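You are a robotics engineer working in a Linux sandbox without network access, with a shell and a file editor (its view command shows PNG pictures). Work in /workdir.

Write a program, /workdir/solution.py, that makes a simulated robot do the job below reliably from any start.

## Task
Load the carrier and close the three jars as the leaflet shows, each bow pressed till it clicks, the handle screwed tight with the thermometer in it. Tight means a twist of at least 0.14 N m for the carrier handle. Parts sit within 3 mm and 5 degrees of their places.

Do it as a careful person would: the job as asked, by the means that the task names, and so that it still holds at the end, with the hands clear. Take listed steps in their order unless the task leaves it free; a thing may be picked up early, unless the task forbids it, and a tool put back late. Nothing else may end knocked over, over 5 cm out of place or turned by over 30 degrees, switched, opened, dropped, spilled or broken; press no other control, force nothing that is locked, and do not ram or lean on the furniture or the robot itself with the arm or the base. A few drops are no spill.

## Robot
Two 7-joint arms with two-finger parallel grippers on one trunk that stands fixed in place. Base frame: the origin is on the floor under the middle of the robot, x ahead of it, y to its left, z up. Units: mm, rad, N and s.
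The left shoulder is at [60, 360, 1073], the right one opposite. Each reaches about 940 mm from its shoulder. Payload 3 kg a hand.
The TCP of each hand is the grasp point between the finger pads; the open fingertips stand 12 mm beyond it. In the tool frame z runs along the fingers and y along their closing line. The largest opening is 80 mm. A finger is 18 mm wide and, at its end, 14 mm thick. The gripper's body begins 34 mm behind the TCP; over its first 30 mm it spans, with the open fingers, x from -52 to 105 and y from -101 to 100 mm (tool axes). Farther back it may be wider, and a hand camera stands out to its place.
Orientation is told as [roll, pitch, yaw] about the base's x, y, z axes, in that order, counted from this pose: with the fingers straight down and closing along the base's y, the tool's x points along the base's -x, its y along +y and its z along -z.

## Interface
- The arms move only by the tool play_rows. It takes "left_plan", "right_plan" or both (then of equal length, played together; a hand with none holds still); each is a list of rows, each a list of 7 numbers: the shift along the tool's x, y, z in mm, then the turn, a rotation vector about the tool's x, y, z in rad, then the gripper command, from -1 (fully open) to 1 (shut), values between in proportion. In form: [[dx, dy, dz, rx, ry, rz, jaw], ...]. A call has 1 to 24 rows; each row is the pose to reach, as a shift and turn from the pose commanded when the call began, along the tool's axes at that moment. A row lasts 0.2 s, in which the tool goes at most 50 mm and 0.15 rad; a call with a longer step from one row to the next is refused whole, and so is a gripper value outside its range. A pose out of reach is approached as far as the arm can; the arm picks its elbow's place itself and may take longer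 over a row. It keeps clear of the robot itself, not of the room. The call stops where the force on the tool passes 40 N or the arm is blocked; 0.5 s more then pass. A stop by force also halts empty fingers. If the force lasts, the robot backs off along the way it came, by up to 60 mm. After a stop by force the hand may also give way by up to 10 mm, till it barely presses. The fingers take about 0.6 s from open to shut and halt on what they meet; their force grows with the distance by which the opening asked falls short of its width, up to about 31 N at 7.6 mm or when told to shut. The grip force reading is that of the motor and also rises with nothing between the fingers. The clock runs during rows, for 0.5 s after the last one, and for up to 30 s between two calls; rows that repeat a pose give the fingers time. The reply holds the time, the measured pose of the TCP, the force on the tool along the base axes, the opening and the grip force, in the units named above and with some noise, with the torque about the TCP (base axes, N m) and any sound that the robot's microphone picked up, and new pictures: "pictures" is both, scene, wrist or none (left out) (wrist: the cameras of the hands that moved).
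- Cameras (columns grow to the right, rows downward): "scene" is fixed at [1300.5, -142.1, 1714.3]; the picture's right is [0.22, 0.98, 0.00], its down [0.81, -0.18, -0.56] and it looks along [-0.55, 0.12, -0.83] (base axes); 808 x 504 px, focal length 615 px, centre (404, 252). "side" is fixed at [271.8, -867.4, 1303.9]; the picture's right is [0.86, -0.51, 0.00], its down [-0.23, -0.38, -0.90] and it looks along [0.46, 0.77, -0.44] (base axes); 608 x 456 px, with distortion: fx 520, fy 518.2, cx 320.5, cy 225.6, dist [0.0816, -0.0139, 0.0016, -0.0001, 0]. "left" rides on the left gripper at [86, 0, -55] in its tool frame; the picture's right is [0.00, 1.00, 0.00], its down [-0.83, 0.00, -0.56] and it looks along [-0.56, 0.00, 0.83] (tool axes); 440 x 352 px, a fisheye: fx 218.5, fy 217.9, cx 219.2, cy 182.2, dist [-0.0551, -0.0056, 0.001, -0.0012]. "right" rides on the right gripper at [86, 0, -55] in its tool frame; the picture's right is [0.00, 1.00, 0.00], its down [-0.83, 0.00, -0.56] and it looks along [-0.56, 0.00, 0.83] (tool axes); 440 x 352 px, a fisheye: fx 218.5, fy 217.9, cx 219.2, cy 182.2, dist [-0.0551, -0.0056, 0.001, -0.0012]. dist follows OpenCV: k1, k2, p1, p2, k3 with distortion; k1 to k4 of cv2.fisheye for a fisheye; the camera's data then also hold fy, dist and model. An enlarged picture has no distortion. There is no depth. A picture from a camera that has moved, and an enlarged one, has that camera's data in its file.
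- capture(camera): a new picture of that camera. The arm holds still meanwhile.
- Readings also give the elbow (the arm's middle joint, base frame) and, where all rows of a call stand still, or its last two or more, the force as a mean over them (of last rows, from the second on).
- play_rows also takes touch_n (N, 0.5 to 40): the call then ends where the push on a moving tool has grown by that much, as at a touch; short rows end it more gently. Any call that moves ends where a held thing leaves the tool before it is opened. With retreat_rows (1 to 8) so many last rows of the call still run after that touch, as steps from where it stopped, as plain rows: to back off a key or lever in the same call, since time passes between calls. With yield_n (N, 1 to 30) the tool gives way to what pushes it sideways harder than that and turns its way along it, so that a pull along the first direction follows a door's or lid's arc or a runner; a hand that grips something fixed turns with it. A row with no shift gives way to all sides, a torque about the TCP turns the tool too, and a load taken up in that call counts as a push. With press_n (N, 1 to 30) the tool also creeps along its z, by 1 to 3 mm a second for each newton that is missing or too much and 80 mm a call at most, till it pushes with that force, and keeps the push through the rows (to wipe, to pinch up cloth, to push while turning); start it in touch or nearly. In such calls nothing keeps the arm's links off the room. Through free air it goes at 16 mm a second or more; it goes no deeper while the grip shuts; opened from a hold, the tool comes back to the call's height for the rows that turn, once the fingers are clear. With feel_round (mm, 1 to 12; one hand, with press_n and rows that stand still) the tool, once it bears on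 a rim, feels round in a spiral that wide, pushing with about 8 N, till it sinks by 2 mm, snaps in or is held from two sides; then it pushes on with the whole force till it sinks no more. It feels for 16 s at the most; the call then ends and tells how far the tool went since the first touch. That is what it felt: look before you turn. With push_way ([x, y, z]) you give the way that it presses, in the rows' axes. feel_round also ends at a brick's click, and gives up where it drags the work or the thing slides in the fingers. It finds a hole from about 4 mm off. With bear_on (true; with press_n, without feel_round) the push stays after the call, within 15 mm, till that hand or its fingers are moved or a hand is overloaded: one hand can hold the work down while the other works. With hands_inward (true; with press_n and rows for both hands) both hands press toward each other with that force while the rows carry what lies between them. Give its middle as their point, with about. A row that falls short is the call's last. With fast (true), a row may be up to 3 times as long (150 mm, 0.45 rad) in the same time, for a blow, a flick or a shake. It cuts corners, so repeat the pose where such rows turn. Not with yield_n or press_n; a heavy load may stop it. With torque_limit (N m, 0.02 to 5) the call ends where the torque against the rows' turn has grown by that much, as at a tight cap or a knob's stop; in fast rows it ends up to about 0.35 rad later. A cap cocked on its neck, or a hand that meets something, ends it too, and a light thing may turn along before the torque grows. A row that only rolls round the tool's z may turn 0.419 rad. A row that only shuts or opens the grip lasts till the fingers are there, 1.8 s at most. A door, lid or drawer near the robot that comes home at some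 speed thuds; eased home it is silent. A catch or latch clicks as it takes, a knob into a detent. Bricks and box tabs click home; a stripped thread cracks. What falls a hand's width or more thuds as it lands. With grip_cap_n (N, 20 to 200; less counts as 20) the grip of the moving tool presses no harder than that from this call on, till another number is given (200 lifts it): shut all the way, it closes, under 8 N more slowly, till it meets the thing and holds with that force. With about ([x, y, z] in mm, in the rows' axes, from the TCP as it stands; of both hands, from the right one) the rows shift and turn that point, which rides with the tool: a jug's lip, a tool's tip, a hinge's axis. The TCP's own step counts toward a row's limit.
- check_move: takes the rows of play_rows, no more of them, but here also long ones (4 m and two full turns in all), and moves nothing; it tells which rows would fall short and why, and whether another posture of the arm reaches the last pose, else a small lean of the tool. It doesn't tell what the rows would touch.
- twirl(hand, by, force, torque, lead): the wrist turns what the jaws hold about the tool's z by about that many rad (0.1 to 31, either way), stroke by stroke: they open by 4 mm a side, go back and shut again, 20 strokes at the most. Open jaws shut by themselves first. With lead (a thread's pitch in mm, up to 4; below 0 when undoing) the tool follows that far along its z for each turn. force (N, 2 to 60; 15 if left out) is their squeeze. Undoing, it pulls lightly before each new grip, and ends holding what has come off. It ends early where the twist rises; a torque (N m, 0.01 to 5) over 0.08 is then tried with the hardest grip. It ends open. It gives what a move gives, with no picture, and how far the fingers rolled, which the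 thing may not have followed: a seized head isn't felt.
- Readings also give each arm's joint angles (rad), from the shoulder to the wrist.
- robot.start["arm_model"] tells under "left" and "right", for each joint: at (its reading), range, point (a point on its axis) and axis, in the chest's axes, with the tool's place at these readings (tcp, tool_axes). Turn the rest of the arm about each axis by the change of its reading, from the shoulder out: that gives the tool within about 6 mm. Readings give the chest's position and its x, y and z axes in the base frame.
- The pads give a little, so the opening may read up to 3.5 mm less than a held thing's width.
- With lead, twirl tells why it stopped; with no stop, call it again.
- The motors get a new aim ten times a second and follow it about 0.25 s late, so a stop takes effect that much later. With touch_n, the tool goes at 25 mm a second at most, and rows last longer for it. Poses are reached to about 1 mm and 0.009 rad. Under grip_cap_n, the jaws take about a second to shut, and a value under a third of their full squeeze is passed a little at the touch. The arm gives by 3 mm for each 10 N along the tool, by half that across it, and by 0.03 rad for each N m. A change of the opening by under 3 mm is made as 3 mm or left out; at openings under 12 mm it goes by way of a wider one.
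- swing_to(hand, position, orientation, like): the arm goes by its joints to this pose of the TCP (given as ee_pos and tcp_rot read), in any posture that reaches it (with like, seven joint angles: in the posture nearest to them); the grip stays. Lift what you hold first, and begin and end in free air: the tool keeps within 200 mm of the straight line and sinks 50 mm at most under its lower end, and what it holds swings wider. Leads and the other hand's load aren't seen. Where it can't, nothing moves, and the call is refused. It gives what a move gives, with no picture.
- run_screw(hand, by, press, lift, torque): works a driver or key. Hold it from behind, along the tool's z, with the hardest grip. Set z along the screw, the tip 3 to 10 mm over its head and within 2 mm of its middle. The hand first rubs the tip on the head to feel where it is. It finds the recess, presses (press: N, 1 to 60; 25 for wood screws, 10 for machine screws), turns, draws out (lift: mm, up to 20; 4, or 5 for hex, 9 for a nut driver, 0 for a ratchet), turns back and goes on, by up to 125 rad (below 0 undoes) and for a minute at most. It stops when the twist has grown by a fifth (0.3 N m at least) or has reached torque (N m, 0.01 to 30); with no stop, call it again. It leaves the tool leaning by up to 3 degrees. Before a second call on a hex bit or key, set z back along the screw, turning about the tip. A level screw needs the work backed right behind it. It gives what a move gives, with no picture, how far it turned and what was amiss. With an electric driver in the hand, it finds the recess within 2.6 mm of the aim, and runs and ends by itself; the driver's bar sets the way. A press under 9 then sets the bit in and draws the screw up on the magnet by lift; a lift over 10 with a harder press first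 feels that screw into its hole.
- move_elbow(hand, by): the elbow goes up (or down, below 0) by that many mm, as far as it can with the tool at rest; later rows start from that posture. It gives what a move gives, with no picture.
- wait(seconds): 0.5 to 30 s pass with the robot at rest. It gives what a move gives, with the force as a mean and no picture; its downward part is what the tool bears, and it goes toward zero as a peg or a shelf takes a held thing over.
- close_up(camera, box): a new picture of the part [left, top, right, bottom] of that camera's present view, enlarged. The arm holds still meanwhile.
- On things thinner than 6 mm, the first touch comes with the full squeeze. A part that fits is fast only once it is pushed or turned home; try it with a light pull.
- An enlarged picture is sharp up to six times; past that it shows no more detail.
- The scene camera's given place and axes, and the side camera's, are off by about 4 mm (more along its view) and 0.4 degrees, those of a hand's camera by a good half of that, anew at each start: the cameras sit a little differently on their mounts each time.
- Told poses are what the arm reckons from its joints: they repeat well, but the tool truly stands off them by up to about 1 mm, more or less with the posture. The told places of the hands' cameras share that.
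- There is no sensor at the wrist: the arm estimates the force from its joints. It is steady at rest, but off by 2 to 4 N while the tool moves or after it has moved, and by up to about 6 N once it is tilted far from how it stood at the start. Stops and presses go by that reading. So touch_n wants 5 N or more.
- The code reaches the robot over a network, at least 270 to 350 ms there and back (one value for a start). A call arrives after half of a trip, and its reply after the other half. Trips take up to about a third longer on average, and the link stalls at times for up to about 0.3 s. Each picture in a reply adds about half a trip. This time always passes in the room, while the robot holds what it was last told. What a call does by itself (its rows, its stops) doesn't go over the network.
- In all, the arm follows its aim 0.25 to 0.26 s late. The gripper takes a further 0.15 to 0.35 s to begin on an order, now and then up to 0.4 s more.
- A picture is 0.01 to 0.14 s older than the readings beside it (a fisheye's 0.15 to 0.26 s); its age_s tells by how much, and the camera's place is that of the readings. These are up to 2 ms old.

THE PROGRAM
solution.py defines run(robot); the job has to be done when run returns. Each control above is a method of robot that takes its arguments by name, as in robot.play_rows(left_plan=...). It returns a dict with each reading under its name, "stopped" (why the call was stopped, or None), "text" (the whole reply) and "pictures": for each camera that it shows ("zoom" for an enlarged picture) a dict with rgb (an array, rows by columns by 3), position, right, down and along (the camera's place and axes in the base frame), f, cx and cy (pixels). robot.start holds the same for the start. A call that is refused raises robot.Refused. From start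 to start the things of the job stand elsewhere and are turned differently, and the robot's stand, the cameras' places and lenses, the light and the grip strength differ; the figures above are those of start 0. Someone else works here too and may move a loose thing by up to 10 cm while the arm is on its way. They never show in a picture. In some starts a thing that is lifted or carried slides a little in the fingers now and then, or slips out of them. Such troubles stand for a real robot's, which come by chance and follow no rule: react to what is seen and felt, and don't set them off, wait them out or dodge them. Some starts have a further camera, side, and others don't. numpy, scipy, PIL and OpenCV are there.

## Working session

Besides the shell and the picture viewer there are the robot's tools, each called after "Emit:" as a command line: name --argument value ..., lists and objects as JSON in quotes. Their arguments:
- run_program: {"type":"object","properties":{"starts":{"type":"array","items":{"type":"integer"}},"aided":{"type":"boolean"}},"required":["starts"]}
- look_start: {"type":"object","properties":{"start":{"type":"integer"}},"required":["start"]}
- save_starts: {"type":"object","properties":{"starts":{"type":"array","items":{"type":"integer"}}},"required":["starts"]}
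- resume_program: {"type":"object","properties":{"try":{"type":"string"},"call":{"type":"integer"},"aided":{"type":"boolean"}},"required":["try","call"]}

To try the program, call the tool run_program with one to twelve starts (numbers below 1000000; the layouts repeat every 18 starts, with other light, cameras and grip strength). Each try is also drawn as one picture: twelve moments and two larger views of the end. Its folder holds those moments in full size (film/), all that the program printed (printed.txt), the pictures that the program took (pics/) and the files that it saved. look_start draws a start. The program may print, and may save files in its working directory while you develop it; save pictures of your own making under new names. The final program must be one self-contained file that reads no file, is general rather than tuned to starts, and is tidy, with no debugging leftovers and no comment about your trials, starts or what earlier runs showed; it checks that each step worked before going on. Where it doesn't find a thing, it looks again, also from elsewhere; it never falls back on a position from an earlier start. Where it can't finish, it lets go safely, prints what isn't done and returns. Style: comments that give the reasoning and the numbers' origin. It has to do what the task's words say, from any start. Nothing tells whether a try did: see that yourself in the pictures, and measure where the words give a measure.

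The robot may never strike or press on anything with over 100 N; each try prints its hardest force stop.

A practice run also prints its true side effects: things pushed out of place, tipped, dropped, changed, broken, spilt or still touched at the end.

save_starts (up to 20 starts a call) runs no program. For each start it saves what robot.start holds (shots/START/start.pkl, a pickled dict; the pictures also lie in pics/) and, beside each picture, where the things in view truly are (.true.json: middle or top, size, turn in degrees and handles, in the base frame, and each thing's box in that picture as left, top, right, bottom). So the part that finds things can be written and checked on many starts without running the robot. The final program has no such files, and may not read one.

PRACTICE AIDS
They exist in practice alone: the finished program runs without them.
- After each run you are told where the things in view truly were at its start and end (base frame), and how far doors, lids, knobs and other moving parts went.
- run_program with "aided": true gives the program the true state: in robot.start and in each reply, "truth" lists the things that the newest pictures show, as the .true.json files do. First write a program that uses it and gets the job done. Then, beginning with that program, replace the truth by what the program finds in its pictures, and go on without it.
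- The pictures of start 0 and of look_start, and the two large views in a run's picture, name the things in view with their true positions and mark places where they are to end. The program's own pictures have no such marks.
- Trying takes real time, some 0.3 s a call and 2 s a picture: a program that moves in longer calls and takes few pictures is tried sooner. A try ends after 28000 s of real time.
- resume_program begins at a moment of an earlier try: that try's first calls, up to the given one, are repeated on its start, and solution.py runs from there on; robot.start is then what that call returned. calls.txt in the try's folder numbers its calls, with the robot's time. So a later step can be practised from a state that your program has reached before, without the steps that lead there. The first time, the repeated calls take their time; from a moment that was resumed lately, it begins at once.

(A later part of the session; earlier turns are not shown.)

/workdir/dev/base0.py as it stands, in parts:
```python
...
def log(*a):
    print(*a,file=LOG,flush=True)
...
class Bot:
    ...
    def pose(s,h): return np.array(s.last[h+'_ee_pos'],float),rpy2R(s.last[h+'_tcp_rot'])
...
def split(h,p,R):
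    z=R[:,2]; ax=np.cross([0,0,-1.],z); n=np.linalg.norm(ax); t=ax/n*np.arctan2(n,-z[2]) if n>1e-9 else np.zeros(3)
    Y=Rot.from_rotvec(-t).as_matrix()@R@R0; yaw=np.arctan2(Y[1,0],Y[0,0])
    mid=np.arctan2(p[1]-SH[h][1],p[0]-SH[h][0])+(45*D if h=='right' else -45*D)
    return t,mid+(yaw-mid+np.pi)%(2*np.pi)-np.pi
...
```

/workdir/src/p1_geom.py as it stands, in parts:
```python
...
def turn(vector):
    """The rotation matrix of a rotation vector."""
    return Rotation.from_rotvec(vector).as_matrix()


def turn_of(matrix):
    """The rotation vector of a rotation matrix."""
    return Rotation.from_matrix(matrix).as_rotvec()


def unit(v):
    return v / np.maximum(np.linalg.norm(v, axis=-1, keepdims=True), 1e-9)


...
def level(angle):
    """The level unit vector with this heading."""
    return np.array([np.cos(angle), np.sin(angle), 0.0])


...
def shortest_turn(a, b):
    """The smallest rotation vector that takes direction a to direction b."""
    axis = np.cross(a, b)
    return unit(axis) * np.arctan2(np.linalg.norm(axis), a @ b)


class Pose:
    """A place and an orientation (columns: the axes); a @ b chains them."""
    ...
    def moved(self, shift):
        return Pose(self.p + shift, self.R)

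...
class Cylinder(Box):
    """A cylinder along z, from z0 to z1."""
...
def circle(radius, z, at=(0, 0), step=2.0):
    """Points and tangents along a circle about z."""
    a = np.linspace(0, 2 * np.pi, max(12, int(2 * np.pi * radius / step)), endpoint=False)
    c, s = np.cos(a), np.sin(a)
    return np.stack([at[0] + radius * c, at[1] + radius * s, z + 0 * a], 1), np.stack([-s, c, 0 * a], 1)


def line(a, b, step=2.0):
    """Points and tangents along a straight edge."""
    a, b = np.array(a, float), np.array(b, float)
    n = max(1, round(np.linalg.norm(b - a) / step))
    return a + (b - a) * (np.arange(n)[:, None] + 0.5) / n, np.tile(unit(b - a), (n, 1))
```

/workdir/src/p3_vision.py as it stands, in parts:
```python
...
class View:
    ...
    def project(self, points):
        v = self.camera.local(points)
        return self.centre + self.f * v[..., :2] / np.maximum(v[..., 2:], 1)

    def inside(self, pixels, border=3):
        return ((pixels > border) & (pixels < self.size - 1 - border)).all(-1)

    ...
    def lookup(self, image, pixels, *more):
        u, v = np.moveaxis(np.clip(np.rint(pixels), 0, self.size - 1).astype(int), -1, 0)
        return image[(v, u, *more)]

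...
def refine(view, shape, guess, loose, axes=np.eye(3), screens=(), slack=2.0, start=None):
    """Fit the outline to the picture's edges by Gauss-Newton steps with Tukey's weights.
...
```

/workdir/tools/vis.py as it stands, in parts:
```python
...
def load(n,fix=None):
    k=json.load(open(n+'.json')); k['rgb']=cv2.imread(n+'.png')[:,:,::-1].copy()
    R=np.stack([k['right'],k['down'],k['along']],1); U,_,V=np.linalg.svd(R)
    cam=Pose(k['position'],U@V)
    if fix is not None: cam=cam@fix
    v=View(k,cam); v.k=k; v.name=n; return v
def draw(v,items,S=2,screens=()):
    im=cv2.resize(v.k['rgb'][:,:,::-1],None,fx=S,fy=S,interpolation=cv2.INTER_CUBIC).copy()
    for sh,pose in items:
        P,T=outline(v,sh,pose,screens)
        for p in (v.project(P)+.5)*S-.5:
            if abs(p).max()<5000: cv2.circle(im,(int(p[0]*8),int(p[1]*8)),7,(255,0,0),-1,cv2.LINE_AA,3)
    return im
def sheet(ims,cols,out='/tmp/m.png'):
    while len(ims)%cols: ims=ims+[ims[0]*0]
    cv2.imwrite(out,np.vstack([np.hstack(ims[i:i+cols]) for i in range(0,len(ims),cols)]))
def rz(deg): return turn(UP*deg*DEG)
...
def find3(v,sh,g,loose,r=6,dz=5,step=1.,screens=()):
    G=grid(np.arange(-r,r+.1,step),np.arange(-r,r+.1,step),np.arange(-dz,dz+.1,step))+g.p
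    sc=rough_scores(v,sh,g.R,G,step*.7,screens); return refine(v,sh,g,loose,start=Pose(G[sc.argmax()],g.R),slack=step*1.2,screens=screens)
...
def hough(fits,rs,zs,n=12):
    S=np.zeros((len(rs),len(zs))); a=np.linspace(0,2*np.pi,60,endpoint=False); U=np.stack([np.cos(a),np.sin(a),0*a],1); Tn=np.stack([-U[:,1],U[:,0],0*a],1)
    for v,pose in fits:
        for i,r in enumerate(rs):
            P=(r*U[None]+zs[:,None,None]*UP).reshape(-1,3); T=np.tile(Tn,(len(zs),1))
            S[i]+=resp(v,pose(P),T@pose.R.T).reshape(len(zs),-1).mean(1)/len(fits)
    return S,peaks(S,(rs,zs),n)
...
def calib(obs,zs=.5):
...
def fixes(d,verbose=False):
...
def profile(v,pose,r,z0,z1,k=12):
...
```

View /tmp/m.png

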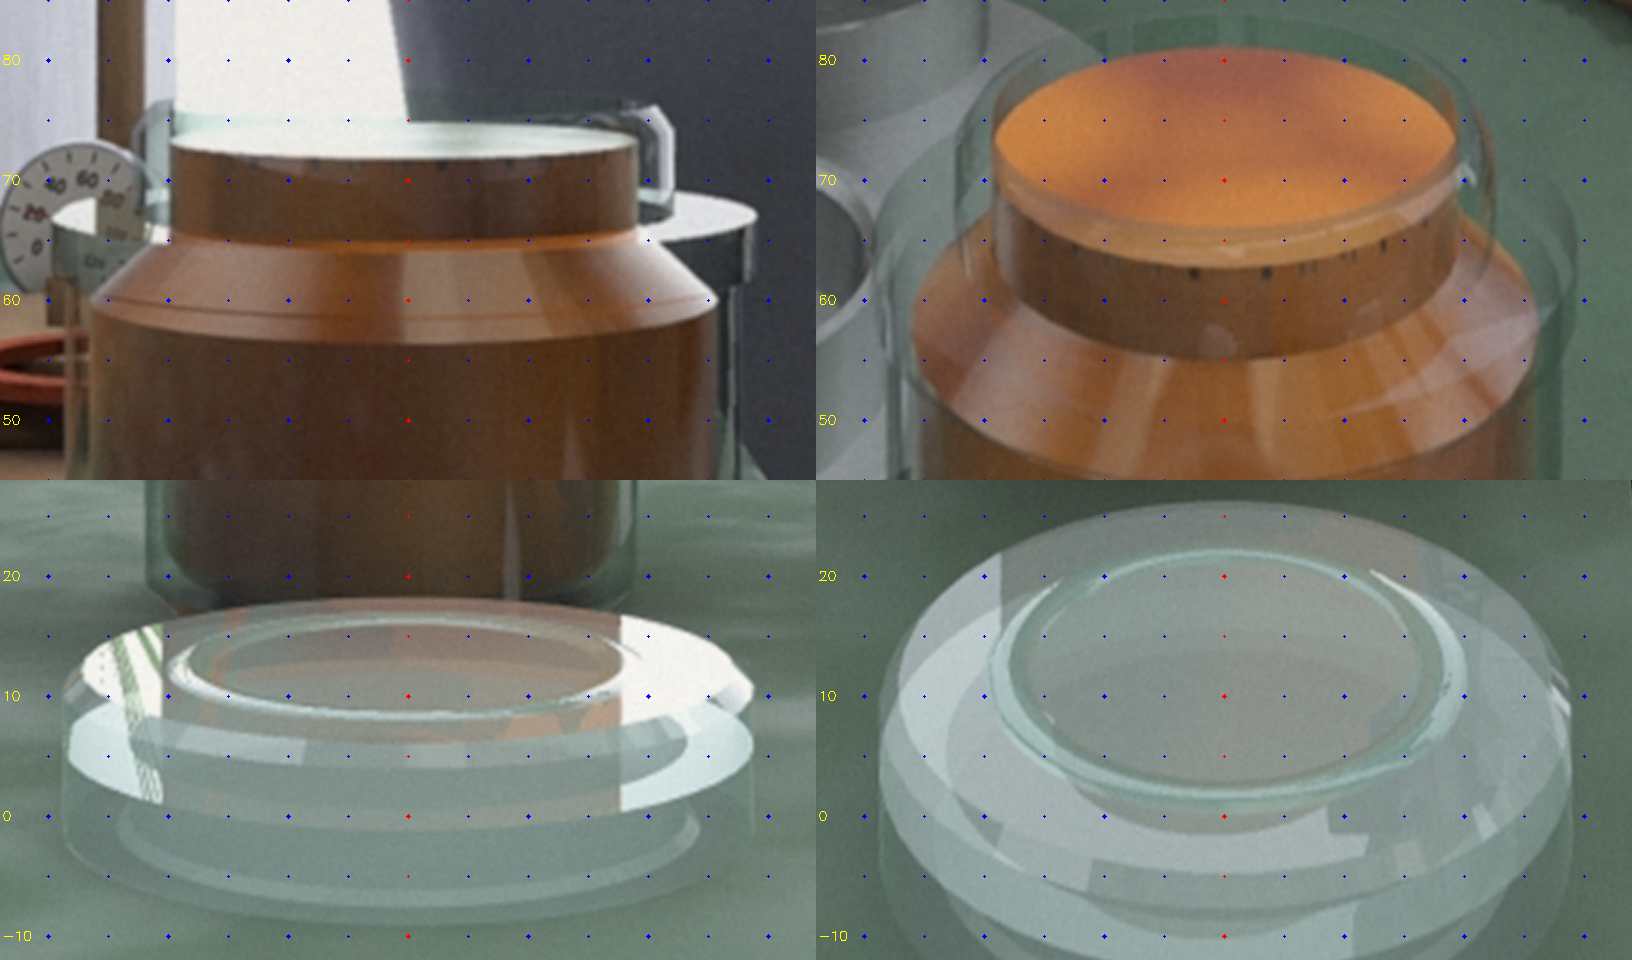

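```bash
cd /workdir && cat > /tmp/t7.py <<'EOF'
exec(open('/workdir/tools/vis.py').read())
obs=[]
for f in sorted(glob.glob('runs/013_start3/carR*.png')):
    v=load(f[:-4]); g=Pose([746,38,740],rz(90)); F=find3(v,CARRIER,g,[10,10,10,2,2,3],7,7); obs.append((v.camera,F.pose))
fx,P,res=calib(obs,1); print(fx.p,turn_of(fx.R)/DEG,P)
def lying(c,yaw,tilt,L):
    d=level((yaw-90)*DEG)*np.sin(tilt*DEG)+UP*np.cos(tilt*DEG); return Pose(np.array(c)-d*L/2,turn(shortest_turn(UP,d)))
H=lying((839,-387,758),-152,84,130); T=lying((651,-419,752),161,75,83)
a=[profile(load('runs/013_start3/'+n,fx),H,24,-8,138,6) for n in ('han0','han3')]
b=[profile(load('runs/013_start3/'+n,fx),T,28,-8,89.3,9) for n in ('the3','the0')]
cv2.imwrite('/tmp/m.png',np.hstack([x[:870] for x in a+b]))
EOF
python /tmp/t7.py
```

```text
[ 0.76 -1.46 -0.37] [-0.21 -0.09 -0.06] [746.18  38.3  740.18]
```

View /tmp/m.png

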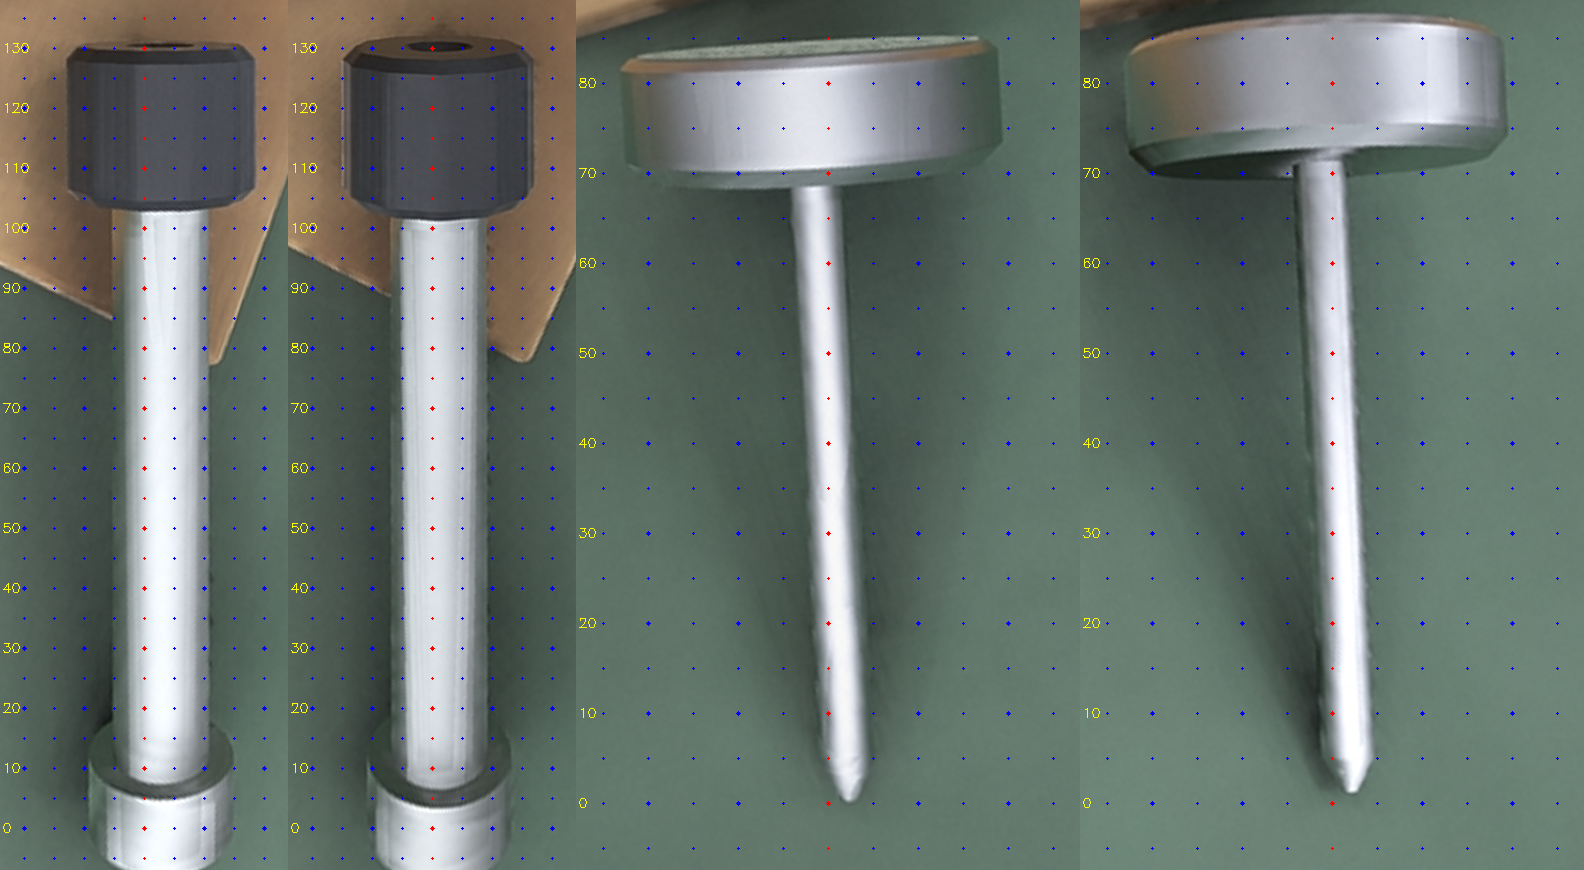

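```bash
cd /workdir && cat >> tools/vis.py <<'EOF'
def ortho(v,pose,hx,hy,k=3,g=10):
    xx,yy=np.meshgrid(np.arange(-hx,hx,1/k),np.arange(hy,-hy,-1/k))
    uv=v.project(pose(np.stack([xx,yy,0*xx],-1))).astype(np.float32)
    im=cv2.remap(v.k['rgb'][:,:,::-1].copy(),uv,None,cv2.INTER_CUBIC)
    for a in range(-int(hx)//g*g,int(hx),g):
        for b in range(-int(hy)//g*g,int(hy),g): cv2.circle(im,(int((a+hx)*k),int((hy-b)*k)),2 if a%(5*g)==0 and b%(5*g)==0 else 1,(255,0,0) if a or b else (0,0,255),-1)
    return im
EOF
cat > /tmp/t8.py <<'EOF'
exec(open('/workdir/tools/vis.py').read())
import pickle
FX={s:fixes(f'/workdir/runs/016_start{s}') for s in range(4)}
pickle.dump({s:{h:(f.p,f.R) for h,f in d.items()} for s,d in FX.items()},open('/tmp/fx.pkl','wb'))
ims=[]
for s,n,z in ((3,'sur_r0',748),(0,'sur_r0',757),(3,'sur_r3',790)):
    d=f'/workdir/runs/016_start{s}'; B=[t for t in json.load(open(d+'/all.json')) if 'board' in t['name']][0]
    ims.append(ortho(load(d+'/'+n,FX[s]['right']),Pose([*B['centre'][:2],z],rz(B['yaw'])),120,150,2.4))
sheet(ims,3)
for s in range(4): print([t for t in json.load(open(f'/workdir/runs/016_start{s}/all.json')) if 'leaf' in t['name']])
EOF
python /tmp/t8.py
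```

```text
[]
[]
[{'name': 'leaflet', 'centre': [1042.0, -78.0, 873.0], 'size': [420.0, 193.0, 265.0], 'yaw': -77.0, 'tilt': 0, 'foot_top_z': [740.0, 1005.0]}]
[]
```

View /tmp/m.png

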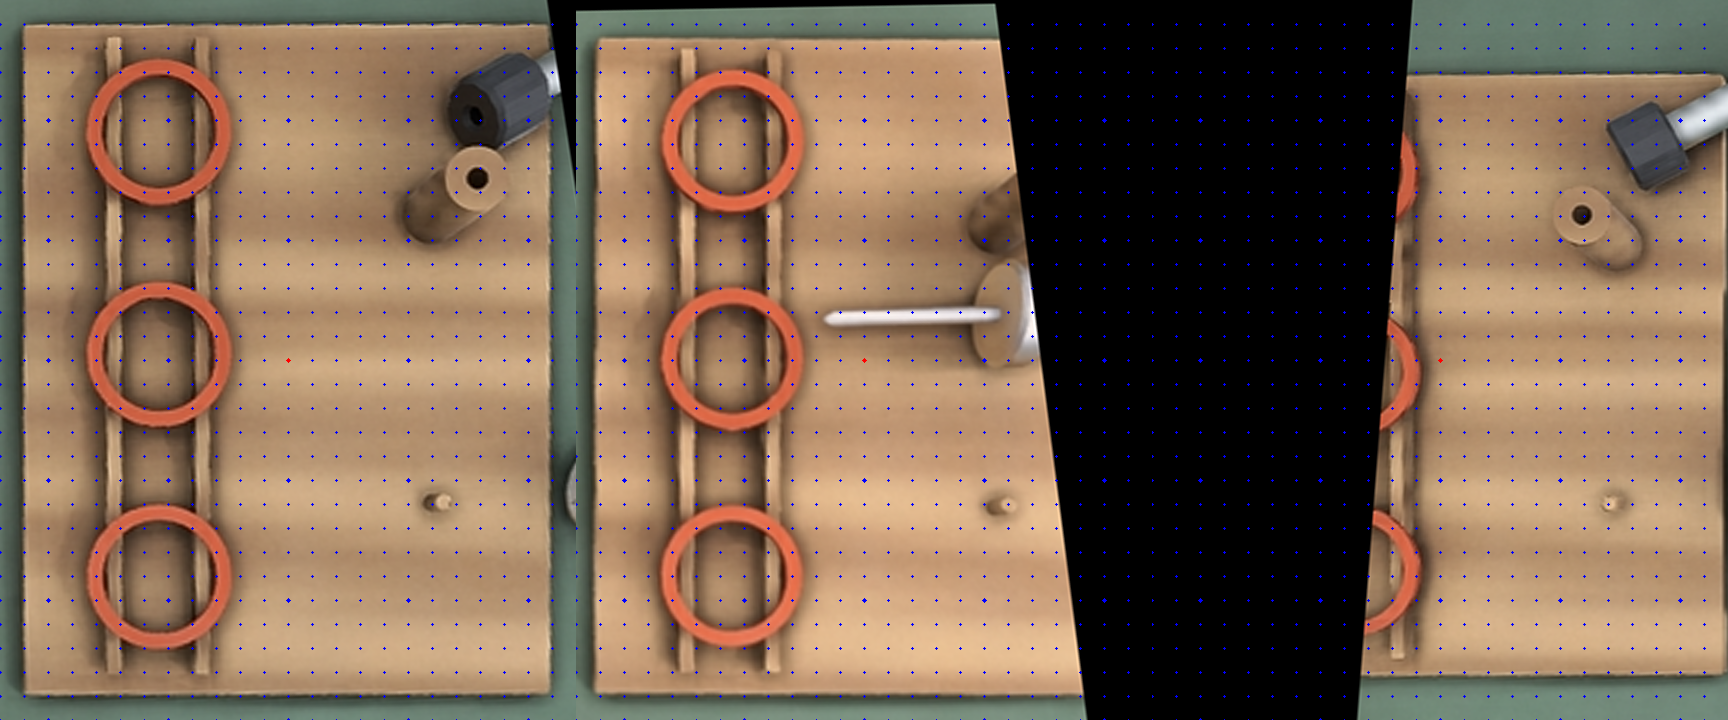

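```bash
cd /workdir && cat > src/p2_shapes.py <<'EOF'

# ---------------------------------------------------------------- the parts
# All sizes (mm) are measured in enlarged pictures. A part's frame is that of its place in the
# finished job: z points up and the origin is the point that it rests on.

TABLE = 740.0


@dataclass(eq=False)
class Shape:
    name: str
    solids: list                                # what a hand must keep clear of
    edges: list                                 # what shows in a picture wherever it is seen from
    walls: list = field(default_factory=list)   # (radius, z0, z1) of round walls that show two flanks
    opaque: list = None                         # what hides edges; the solids, unless it is glass or hollow

    def __post_init__(self):
        if self.opaque is None:
            self.opaque = self.solids


def rectangle(x0, x1, y, z, step):
    corners = [(x0, -y, z), (x1, -y, z), (x1, y, z), (x0, y, z)]
    return [line(corners[i - 1], corners[i], step) for i in range(4)]


def bow_shape():
    """A strip 12 wide and 1.2 thick: feet with hooks, legs, shoulders, and a hump in the middle."""
    half = [(31.33, -24.3), (29.56, -22.6), (30.78, -20.4), (30.74, -0.96), (28.35, 1.18),
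            (11.06, 0), (7.58, 2.85), (7.57, 11.84), (5.15, 14.35)]
    path = np.array([(x, 0, z) for x, z in half] + [(-x, 0, z) for x, z in half[::-1]])
    solids, edges = [], []
    for a, b in zip(path, path[1:]):
        along = unit(b - a)
        out = np.cross(along, EY)
        solids.append(Box((a + b) / 2, (np.linalg.norm(b - a), 12, 1.2), np.column_stack([along, EY, out])))
        edges += [line(a + side + face, b + side + face, 1.5) for side in (-6 * EY, 6 * EY) for face in (-0.6 * out, 0.6 * out)]
    return Shape("bow", solids, edges + [line(end - 6 * EY, end + 6 * EY, 1.5) for end in path[[0, -1]]])


CUPS = [56 * level(a * DEG) for a in (90, 210, 330)]
CARRIER = Shape(
    "carrier", [Cylinder(92, 0, 5), Cylinder(12, 5, 13), Cylinder(4, 13, 23)] + [Cylinder(32.5, 5, 20, c) for c in CUPS],
    [circle(92, 5, step=3), circle(12, 13)] + [circle(r, 20, c, 4) for c in CUPS for r in (30.5, 32.5)])
JAR = Shape(
    "jar", [Cylinder(29, 0, 67), Cylinder(22, 67, 76)],
    [circle(19.4, 73, step=1), circle(26, 60), circle(29, 67, step=4)], [(26, 20, 60)],
    [Cylinder(26, 3, 60), Cylinder(22.7, 60, 63), Cylinder(19.4, 60, 73)])
RING = Shape("ring", [Cylinder(29, 0, 3)], [circle(29, 3), circle(23, 3), circle(29, 0), circle(23, 0)], opaque=[])
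LID = Shape(
    "lid", [Cylinder(28.5, 0, 13)],
    [circle(28.4, 6), circle(27, 12), circle(16.5, 12), circle(19.6, 12), circle(28.4, 0, step=4)], opaque=[])
BOW = bow_shape()
HANDLE = Shape(
    "handle", [Cylinder(12, 0, 12), Cylinder(8, 12, 104), Cylinder(15.6, 105, 129)],
    [circle(12, 0), circle(12, 12), circle(15.6, 105.5), circle(15.6, 128), circle(5.3, 130)],
    [(12, 0, 12), (7.8, 12, 104), (15.6, 106, 128)])
THERMOMETER = Shape(
    "thermometer", [Cylinder(2.7, 2, 70), Cylinder(21, 71.5, 82)],
    [circle(21, 72), circle(21, 82), line((-1, 0, 0), (1, 0, 0))], [(2.7, 4, 70), (21, 72, 82)])
BOARD = Shape(
    "board", [Box((0, 0, 4), (220, 280, 8)), Cylinder(12, 8, 50, (60, 60)), Cylinder(3.5, 8, 21, (60, -60))]
    + [Box((x, 0, 12.5), (6, 260, 9)) for x in (-73, -37)],
    rectangle(-110, 110, 140, 8, 6) + rectangle(-76, -70, 130, 17, 12) + rectangle(-40, -34, 130, 17, 12) + [circle(12, 50, (60, 60))])
EOF
cat >> tools/vis.py <<'EOF'
import pickle
def FXload(): return {s:{h:Pose(*f) for h,f in d.items()} for s,d in pickle.load(open('/tmp/fx.pkl','rb')).items()}
def truth_pose(t):
    n=t['name'].split()[-1]; c=np.array(t['centre'],float); c0=np.array([c[0],c[1],t['foot_top_z'][0]])
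    d=level((t['yaw']-90)*DEG)*np.sin(t['tilt']*DEG)+UP*np.cos(t['tilt']*DEG)
    if n=='bow':
        if t['tilt']<45: return BOW,Pose(c+4.7*UP,rz(t['yaw']))
        return BOW,Pose(c+4.7*d,np.column_stack([np.cross(UP,d),UP,d]))
    if n in('handle','thermometer'):
        return {'handle':HANDLE,'thermometer':THERMOMETER}[n],Pose(c-d*t['size'][2]/2,turn(shortest_turn(UP,d)))
    sh={'carrier':CARRIER,'apricots':JAR,'ring':RING,'lid':LID,'board':BOARD}.get(n)
    return sh,Pose(c0,rz(t['yaw']))
EOF
cat > /tmp/t9.py <<'EOF'
exec(open('/workdir/tools/vis.py').read())
FX=FXload(); ims={}; R={}
for s in range(4):
    d=f'/workdir/runs/016_start{s}'; T=json.load(open(d+'/all.json'))
    for f in sorted(glob.glob(d+'/*_*.png')):
        n,i=os.path.basename(f)[:-4].split('_')
        if n in('car','sur'): continue
        k=json.load(open(f[:-4]+'.json')); v=load(f[:-4],FX[s][k['hand']]); sh,g=truth_pose(T[int(i)])
        F=find3(v,sh,g,[10,10,5,3,3,5],4,1,1.)
        R.setdefault(n,[]).append([F.match,*(F.pose.p-g.p),*(turn_of(F.pose.R@g.R.T)/DEG)]); ims.setdefault(n,[]).append(draw(v,[(sh,F.pose)],1))
for n,r in R.items(): r=np.array(r); print(n,len(r),'min',r[:,0].min().round(2),'mean',r.mean(0),'sd',r.std(0))
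sheet([im for n in ims for im in ims[n][::len(ims[n])//2][:2]],4)
EOF
python /tmp/t9.py
```

```text
bow 12 min 0.85 mean [ 0.92  0.69  0.18 -0.88 -0.05 -0.05  0.01] sd [0.03 1.05 1.06 0.43 0.14 0.14 0.33]
handle 4 min 0.68 mean [ 0.74  0.77  0.87  0.68  0.14 -0.07  0.02] sd [0.04 1.15 0.4  0.99 0.17 0.27 0.14]
jar 11 min 0.77 mean [ 0.84  1.19  0.59  0.44 -0.06 -0.07  0.  ] sd [0.03 0.87 1.29 0.3  0.31 0.31 0.  ]
lid 12 min 0.75 mean [ 0.8   0.82  0.32  2.    0.08  0.03 -0.  ] sd [0.03 0.76 1.43 0.37 0.13 0.22 0.  ]
ring 12 min 0.73 mean [ 0.75  0.64  0.53  0.35  0.05 -0.04 -0.  ] sd [0.01 1.05 0.31 0.2  0.07 0.11 0.  ]
thermometer 4 min 0.68 mean [ 0.78  1.31  0.19 -0.47 -0.61 -0.06  0.69] sd [0.08 1.33 0.92 1.59 0.54 0.26 1.39]
```

View /tmp/m.png

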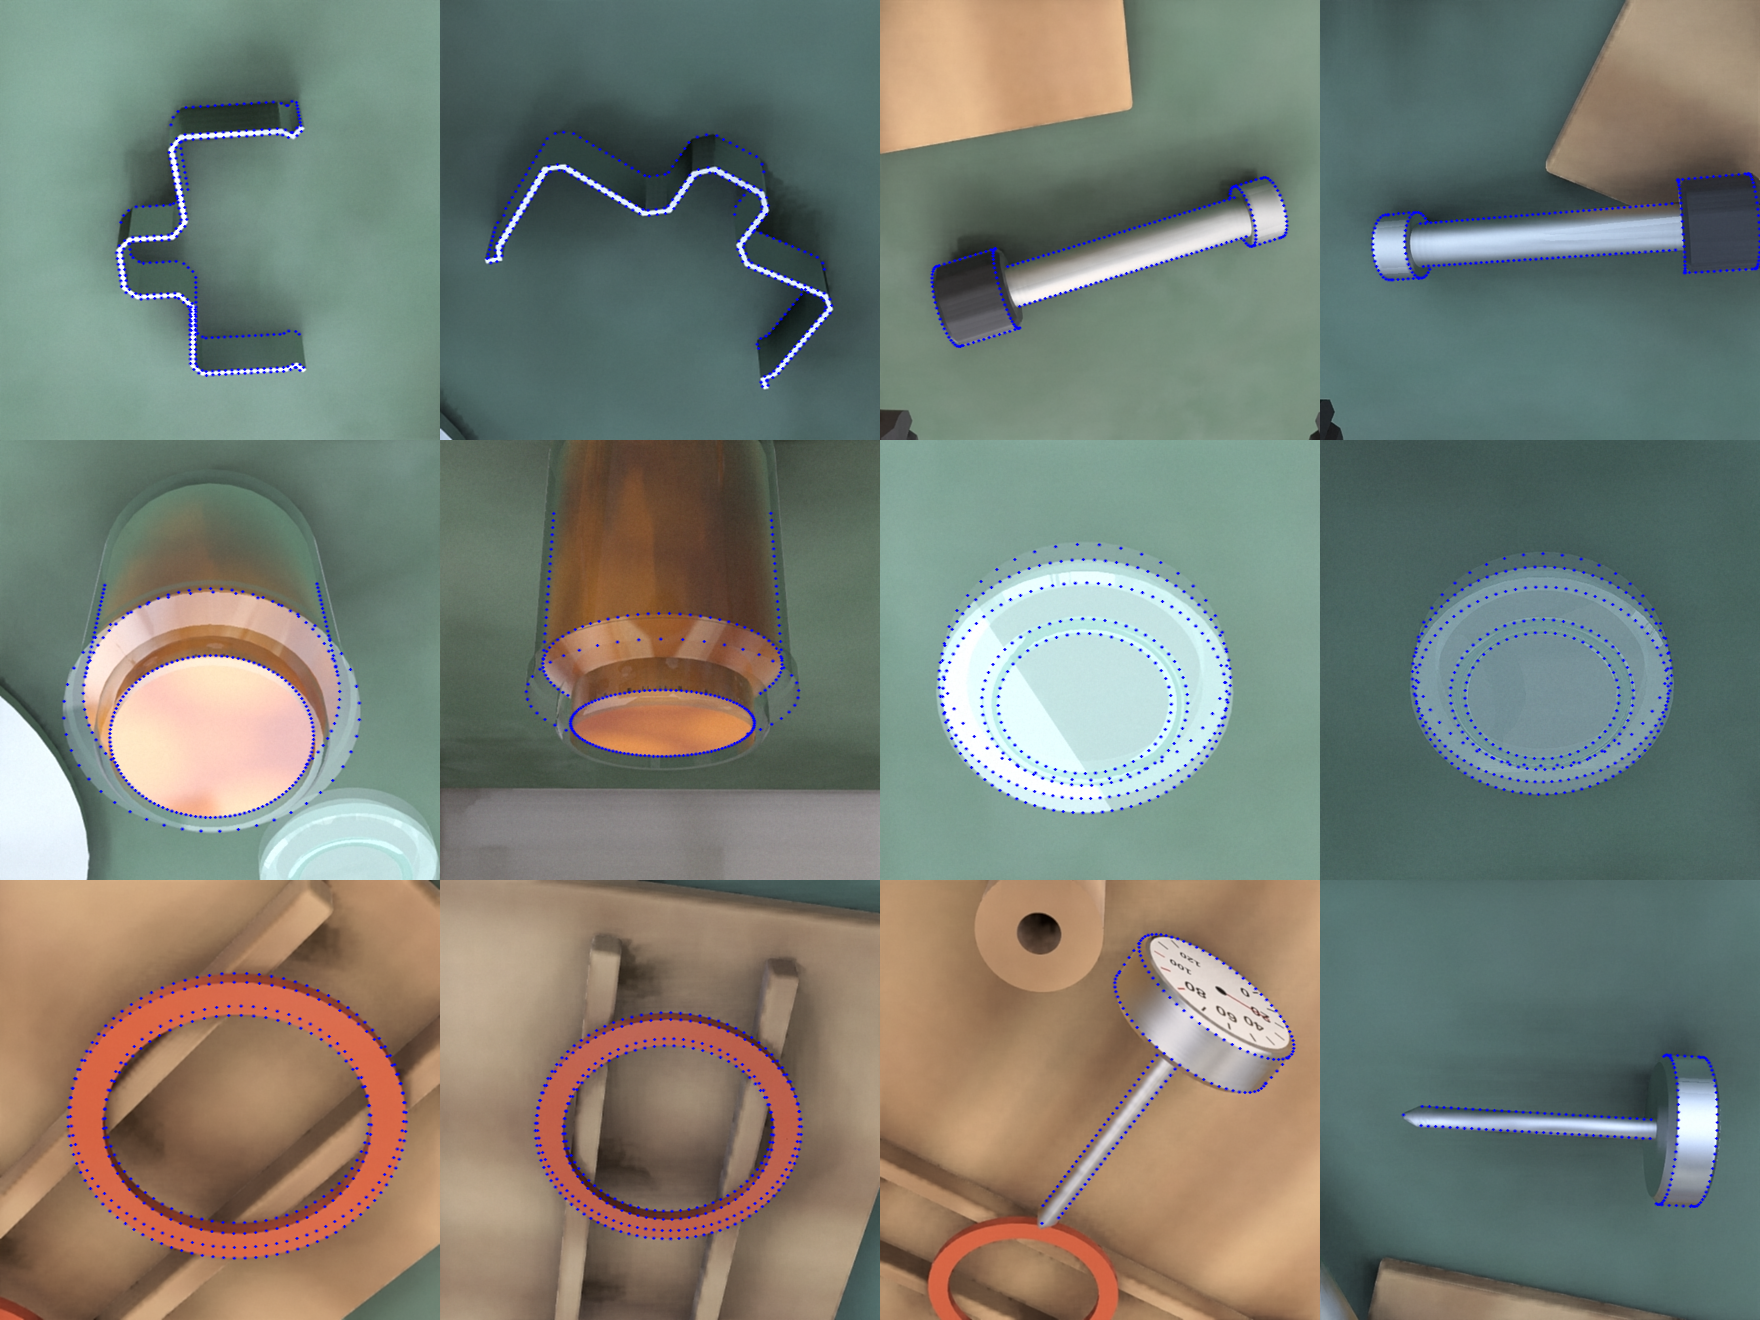

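```bash
cd /workdir && cat > /tmp/t10.py <<'EOF'
exec(open('/workdir/tools/vis.py').read())
FX=FXload(); data={}
for s in range(4):
    d=f'/workdir/runs/016_start{s}'; T=json.load(open(d+'/all.json'))
    for f in sorted(glob.glob(d+'/*_*.png')):
        n,i=os.path.basename(f)[:-4].split('_')
        if n in('car','sur'): continue
        k=json.load(open(f[:-4]+'.json')); v=load(f[:-4],FX[s][k['hand']]); sh,g=truth_pose(T[int(i)]); g=g.moved(.3*UP)
        F=find3(v,sh,g,[10,10,.01,.01,.01,5],4,0,1.); data.setdefault(n,[]).append((v,F.pose))
fx=Pose([-0.54,-0.78,6.12],turn(np.array([-0.14,0.02,0.02])*DEG))
extra=[(load(f'runs/012_start3/lid{i}',fx),Pose((578.6,103.4,740.42))) for i in range(5)]
extra=[(v,refine(v,LID,p,[.3,.3,.01,.01,.01,.01],slack=.5).pose) for v,p in extra]; print([p.p for v,p in extra])
print('lid',hough(data['lid'],np.arange(15,30,.1),np.arange(-1,15,.2),12)[1])
print('lid',hough(extra,np.arange(15,30,.1),np.arange(-1,15,.2),12)[1])
print('jar',hough(data['jar'],np.arange(18,30,.1),np.arange(56,78,.2),10)[1])
print('ring',hough(data['ring'],np.arange(22,30,.1),np.arange(-1,5,.1),4)[1])
EOF
python /tmp/t10.py
```

```text
[array([579.1 , 103.75, 740.42]), array([578.4 , 103.25, 740.42]), array([578.44, 103.61, 740.42]), array([578.53, 103.27, 740.42]), array([578.57, 103.45, 740.42])]
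lid [(28.7, 10.4, 2.1), (28.7, 6.0, 2.02), (27.1, 12.2, 1.63), (29.7, 8.6, 1.56), (19.7, 12.0, 1.25), (27.6, 7.6, 1.22), (23.3, 6.0, 1.2), (17.9, 14.6, 1.09), (16.5, 12.0, 1.09), (18.4, 14.0, 1.08), (19.2, 11.0, 1.07), (19.2, 13.0, 1.05)]
lid [(28.5, 6.6, 1.49), (26.9, 12.8, 1.43), (28.4, 11.2, 1.22), (18.2, 13.0, 1.08), (16.4, 12.4, 1.05), (19.6, 12.2, 1.02), (17.3, 12.4, 0.96), (17.2, 13.6, 0.83), (29.5, 8.8, 0.82), (23.2, 6.6, 0.78), (28.8, -0.0, 0.74), (19.3, 14.4, 0.73)]
jar [(19.5, 73.0, 2.01), (29.2, 67.0, 1.43), (21.0, 75.8, 1.4), (19.4, 76.0, 1.38), (26.0, 60.0, 1.3), (21.7, 70.2, 1.23), (22.9, 68.2, 1.19), (20.4, 74.6, 1.18), (27.7, 63.6, 1.17), (22.6, 72.2, 1.07)]
ring [(23.1, 2.9, 2.13), (29.0, 2.9, 1.85), (22.5, 1.2, 1.57), (29.5, 2.0, 1.39)]
```

```bash
cd /workdir && python - <<'EOF'
s=open('src/p2_shapes.py').read()
a=s.index('JAR = ');b=s.index('BOW = bow')
s=s[:a]+'''JAR = Shape(
    "jar", [Cylinder(29, 0, 67), Cylinder(22, 67, 76)],
    [circle(19.45, 73, step=1), circle(26, 60), circle(29.2, 67, step=4)], [(26, 20, 60)],
    [Cylinder(26, 3, 60), Cylinder(22.7, 60, 63), Cylinder(19.4, 60, 73)])
RING = Shape(
    "ring", [Box(26 * level(a) + 1.5 * UP, (5.6, 10, 3), turn(a * UP)) for a in np.arange(16) * np.pi / 8],
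    [circle(r, z) for r in (23.05, 29) for z in (0, 3)])
LID = Shape(
    "lid", [Cylinder(28.7, 0, 13)],
    [circle(28.7, 6.1), circle(27, 12.2), circle(16.5, 12), circle(19.6, 12), circle(23.2, 6, step=4), circle(28.7, 0, step=4)],
    opaque=[])
'''+s[b:]
open('src/p2_shapes.py','w').write(s)
EOF
python /tmp/t9.py; cat > /tmp/t11.py <<'EOF'
exec(open('/workdir/tools/vis.py').read())
FX=FXload(); R={}
M={'jar':[(0,0,73),(10,0,73),(-10,0,73)],'ring':[(26,0,3),(-26,0,3),(0,26,3)],'lid':[(0,0,9),(24,0,9),(-24,0,9)],'carrier':[(0,-70,5),(0,56,5)],'board':[(0,0,8),(90,110,8),(-95,-120,8)],'handle':[(0,0,117),(0,0,60),(0,0,25)],'thermometer':[(0,0,77),(0,0,30),(0,0,50)],'bow':[(0,6,14.35),(20,6,.6),(30.8,6,-10),(0,0,-14)]}
for s in range(4):
    d=f'/workdir/runs/016_start{s}'; T=json.load(open(d+'/all.json'))
    for f in sorted(glob.glob(d+'/sur_*.png')):
        k=json.load(open(f[:-4]+'.json')); v=load(f[:-4],FX[s][k['hand']])
        L=np.log(v.rgb+4); C=np.dstack([L[...,0]-L[...,1],L[...,2]-L[...,1],L[...,1]])
        m=(C[...,0]<-.15)&(C[...,1]<.08); t=np.median(C[m],0); C=C-t
        R.setdefault('table',[]).append(t); near=np.abs(C[...,:2]).max(2)<.15; R.setdefault('tablespread',[]).extend(np.percentile(C[near],[1,99],axis=0))
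        for th in T:
            sh,g=truth_pose(th)
            if sh is None or not v.inside(v.project(g.p),60): continue
            for q in M[sh.name]:
                uv=v.project(g(q))
                if v.inside(uv) and uv[1]<410: R.setdefault((sh.name,q),[]).append(v.lookup(C,uv))
for n,r in R.items(): r=np.array(r); print(n,len(r),r.min(0),np.median(r,0),r.max(0))
EOF
python /tmp/t11.py
```

```text
bow 12 min 0.85 mean [ 0.92  0.69  0.18 -0.88 -0.05 -0.05  0.01] sd [0.03 1.05 1.06 0.43 0.14 0.14 0.33]
handle 4 min 0.68 mean [ 0.74  0.77  0.87  0.68  0.14 -0.07  0.02] sd [0.04 1.15 0.4  0.99 0.17 0.27 0.14]
jar 11 min 0.76 mean [ 0.85  1.21  0.61  0.21 -0.01 -0.05 -0.  ] sd [0.04 0.84 1.29 0.33 0.2  0.18 0.  ]
lid 12 min 0.77 mean [ 0.82  0.89  0.29  1.    0.09  0.07 -0.  ] sd [0.03 0.71 1.41 0.41 0.2  0.24 0.  ]
ring 12 min 0.93 mean [ 0.96  0.65  0.55  0.19  0.06 -0.04 -0.  ] sd [0.01 1.1  0.3  0.21 0.06 0.12 0.  ]
thermometer 4 min 0.68 mean [ 0.78  1.31  0.19 -0.47 -0.61 -0.06  0.69] sd [0.08 1.33 0.92 1.59 0.54 0.26 1.39]
table 32 [-0.31 -0.14  4.65] [-0.2  -0.11  4.84] [-0.16 -0.02  5.09]
tablespread 64 [-0.03 -0.04 -0.63] [ 0.02  0.   -0.08] [0.14 0.13 0.53]
('jar', (0, 0, 73)) 19 [ 0.37 -1.29 -0.19] [ 0.58 -0.3   0.17] [0.79 0.   0.37]
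('jar', (10, 0, 73)) 19 [ 0.42 -0.89 -0.44] [ 0.59 -0.19  0.08] [0.92 0.07 0.3 ]
('jar', (-10, 0, 73)) 19 [ 0.28 -1.35 -0.01] [ 0.57 -0.4   0.23] [ 0.72 -0.05  0.46]
('lid', (0, 0, 9)) 22 [0.07 0.09 0.34] [0.09 0.1  0.44] [0.1  0.13 0.54]
('lid', (24, 0, 9)) 22 [0.06 0.09 0.38] [0.07 0.1  0.47] [0.1  0.13 0.61]
('lid', (-24, 0, 9)) 22 [0.06 0.09 0.41] [0.07 0.1  0.46] [0.16 0.13 0.62]
('bow', (0, 6, 14.35)) 18 [ 0.07  0.01 -0.65] [ 0.14  0.08 -0.1 ] [0.2  0.11 0.27]
('bow', (20, 6, 0.6)) 18 [ 0.09  0.02 -0.4 ] [ 0.13  0.07 -0.17] [0.16 0.11 0.15]
('bow', (30.8, 6, -10)) 18 [ 0.07  0.02 -0.26] [ 0.13  0.07 -0.05] [0.19 0.12 0.17]
('bow', (0, 0, -14)) 18 [-0.01 -0.01 -0.14] [ 0.01  0.   -0.06] [0.03 0.02 0.  ]
('carrier', (0, -70, 5)) 10 [0.16 0.07 0.16] [0.17 0.11 0.33] [0.2  0.15 0.54]
('carrier', (0, 56, 5)) 10 [0.16 0.06 0.24] [0.17 0.12 0.4 ] [0.18 0.15 0.54]
('ring', (26, 0, 3)) 23 [ 0.79 -0.23 -0.3 ] [ 0.87 -0.21 -0.25] [ 0.92 -0.2  -0.18]
('ring', (-26, 0, 3)) 23 [ 0.81 -0.23 -0.35] [ 0.88 -0.21 -0.24] [ 0.92 -0.17 -0.16]
('ring', (0, 26, 3)) 23 [ 0.79 -0.24 -0.52] [ 0.87 -0.21 -0.3 ] [ 0.91 -0.18 -0.18]
('thermometer', (0, 0, 77)) 6 [ 0.19 -0.04 -0.12] [0.2 0.1 0.3] [0.33 0.13 0.64]
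('thermometer', (0, 0, 30)) 6 [0.18 0.06 0.16] [0.2  0.11 0.36] [0.25 0.13 0.5 ]
('thermometer', (0, 0, 50)) 6 [ 0.18  0.02 -0.01] [0.2  0.11 0.44] [0.28 0.14 0.58]
('board', (0, 0, 8)) 12 [ 0.37 -0.16  0.08] [ 0.38 -0.14  0.26] [ 0.38 -0.14  0.32]
('board', (-95, -120, 8)) 5 [ 0.38 -0.17  0.11] [ 0.38 -0.15  0.15] [ 0.39 -0.13  0.16]
('handle', (0, 0, 117)) 5 [ 0.16  0.16 -0.56] [ 0.16  0.17 -0.46] [ 0.17  0.18 -0.45]
('handle', (0, 0, 60)) 5 [0.17 0.12 0.42] [0.17 0.13 0.44] [0.17 0.13 0.49]
('handle', (0, 0, 25)) 7 [0.17 0.12 0.4 ] [0.18 0.12 0.45] [0.18 0.14 0.57]
('board', (90, 110, 8)) 9 [ 0.15 -0.16 -0.79] [ 0.4  -0.15 -0.02] [0.43 0.19 0.35]
```

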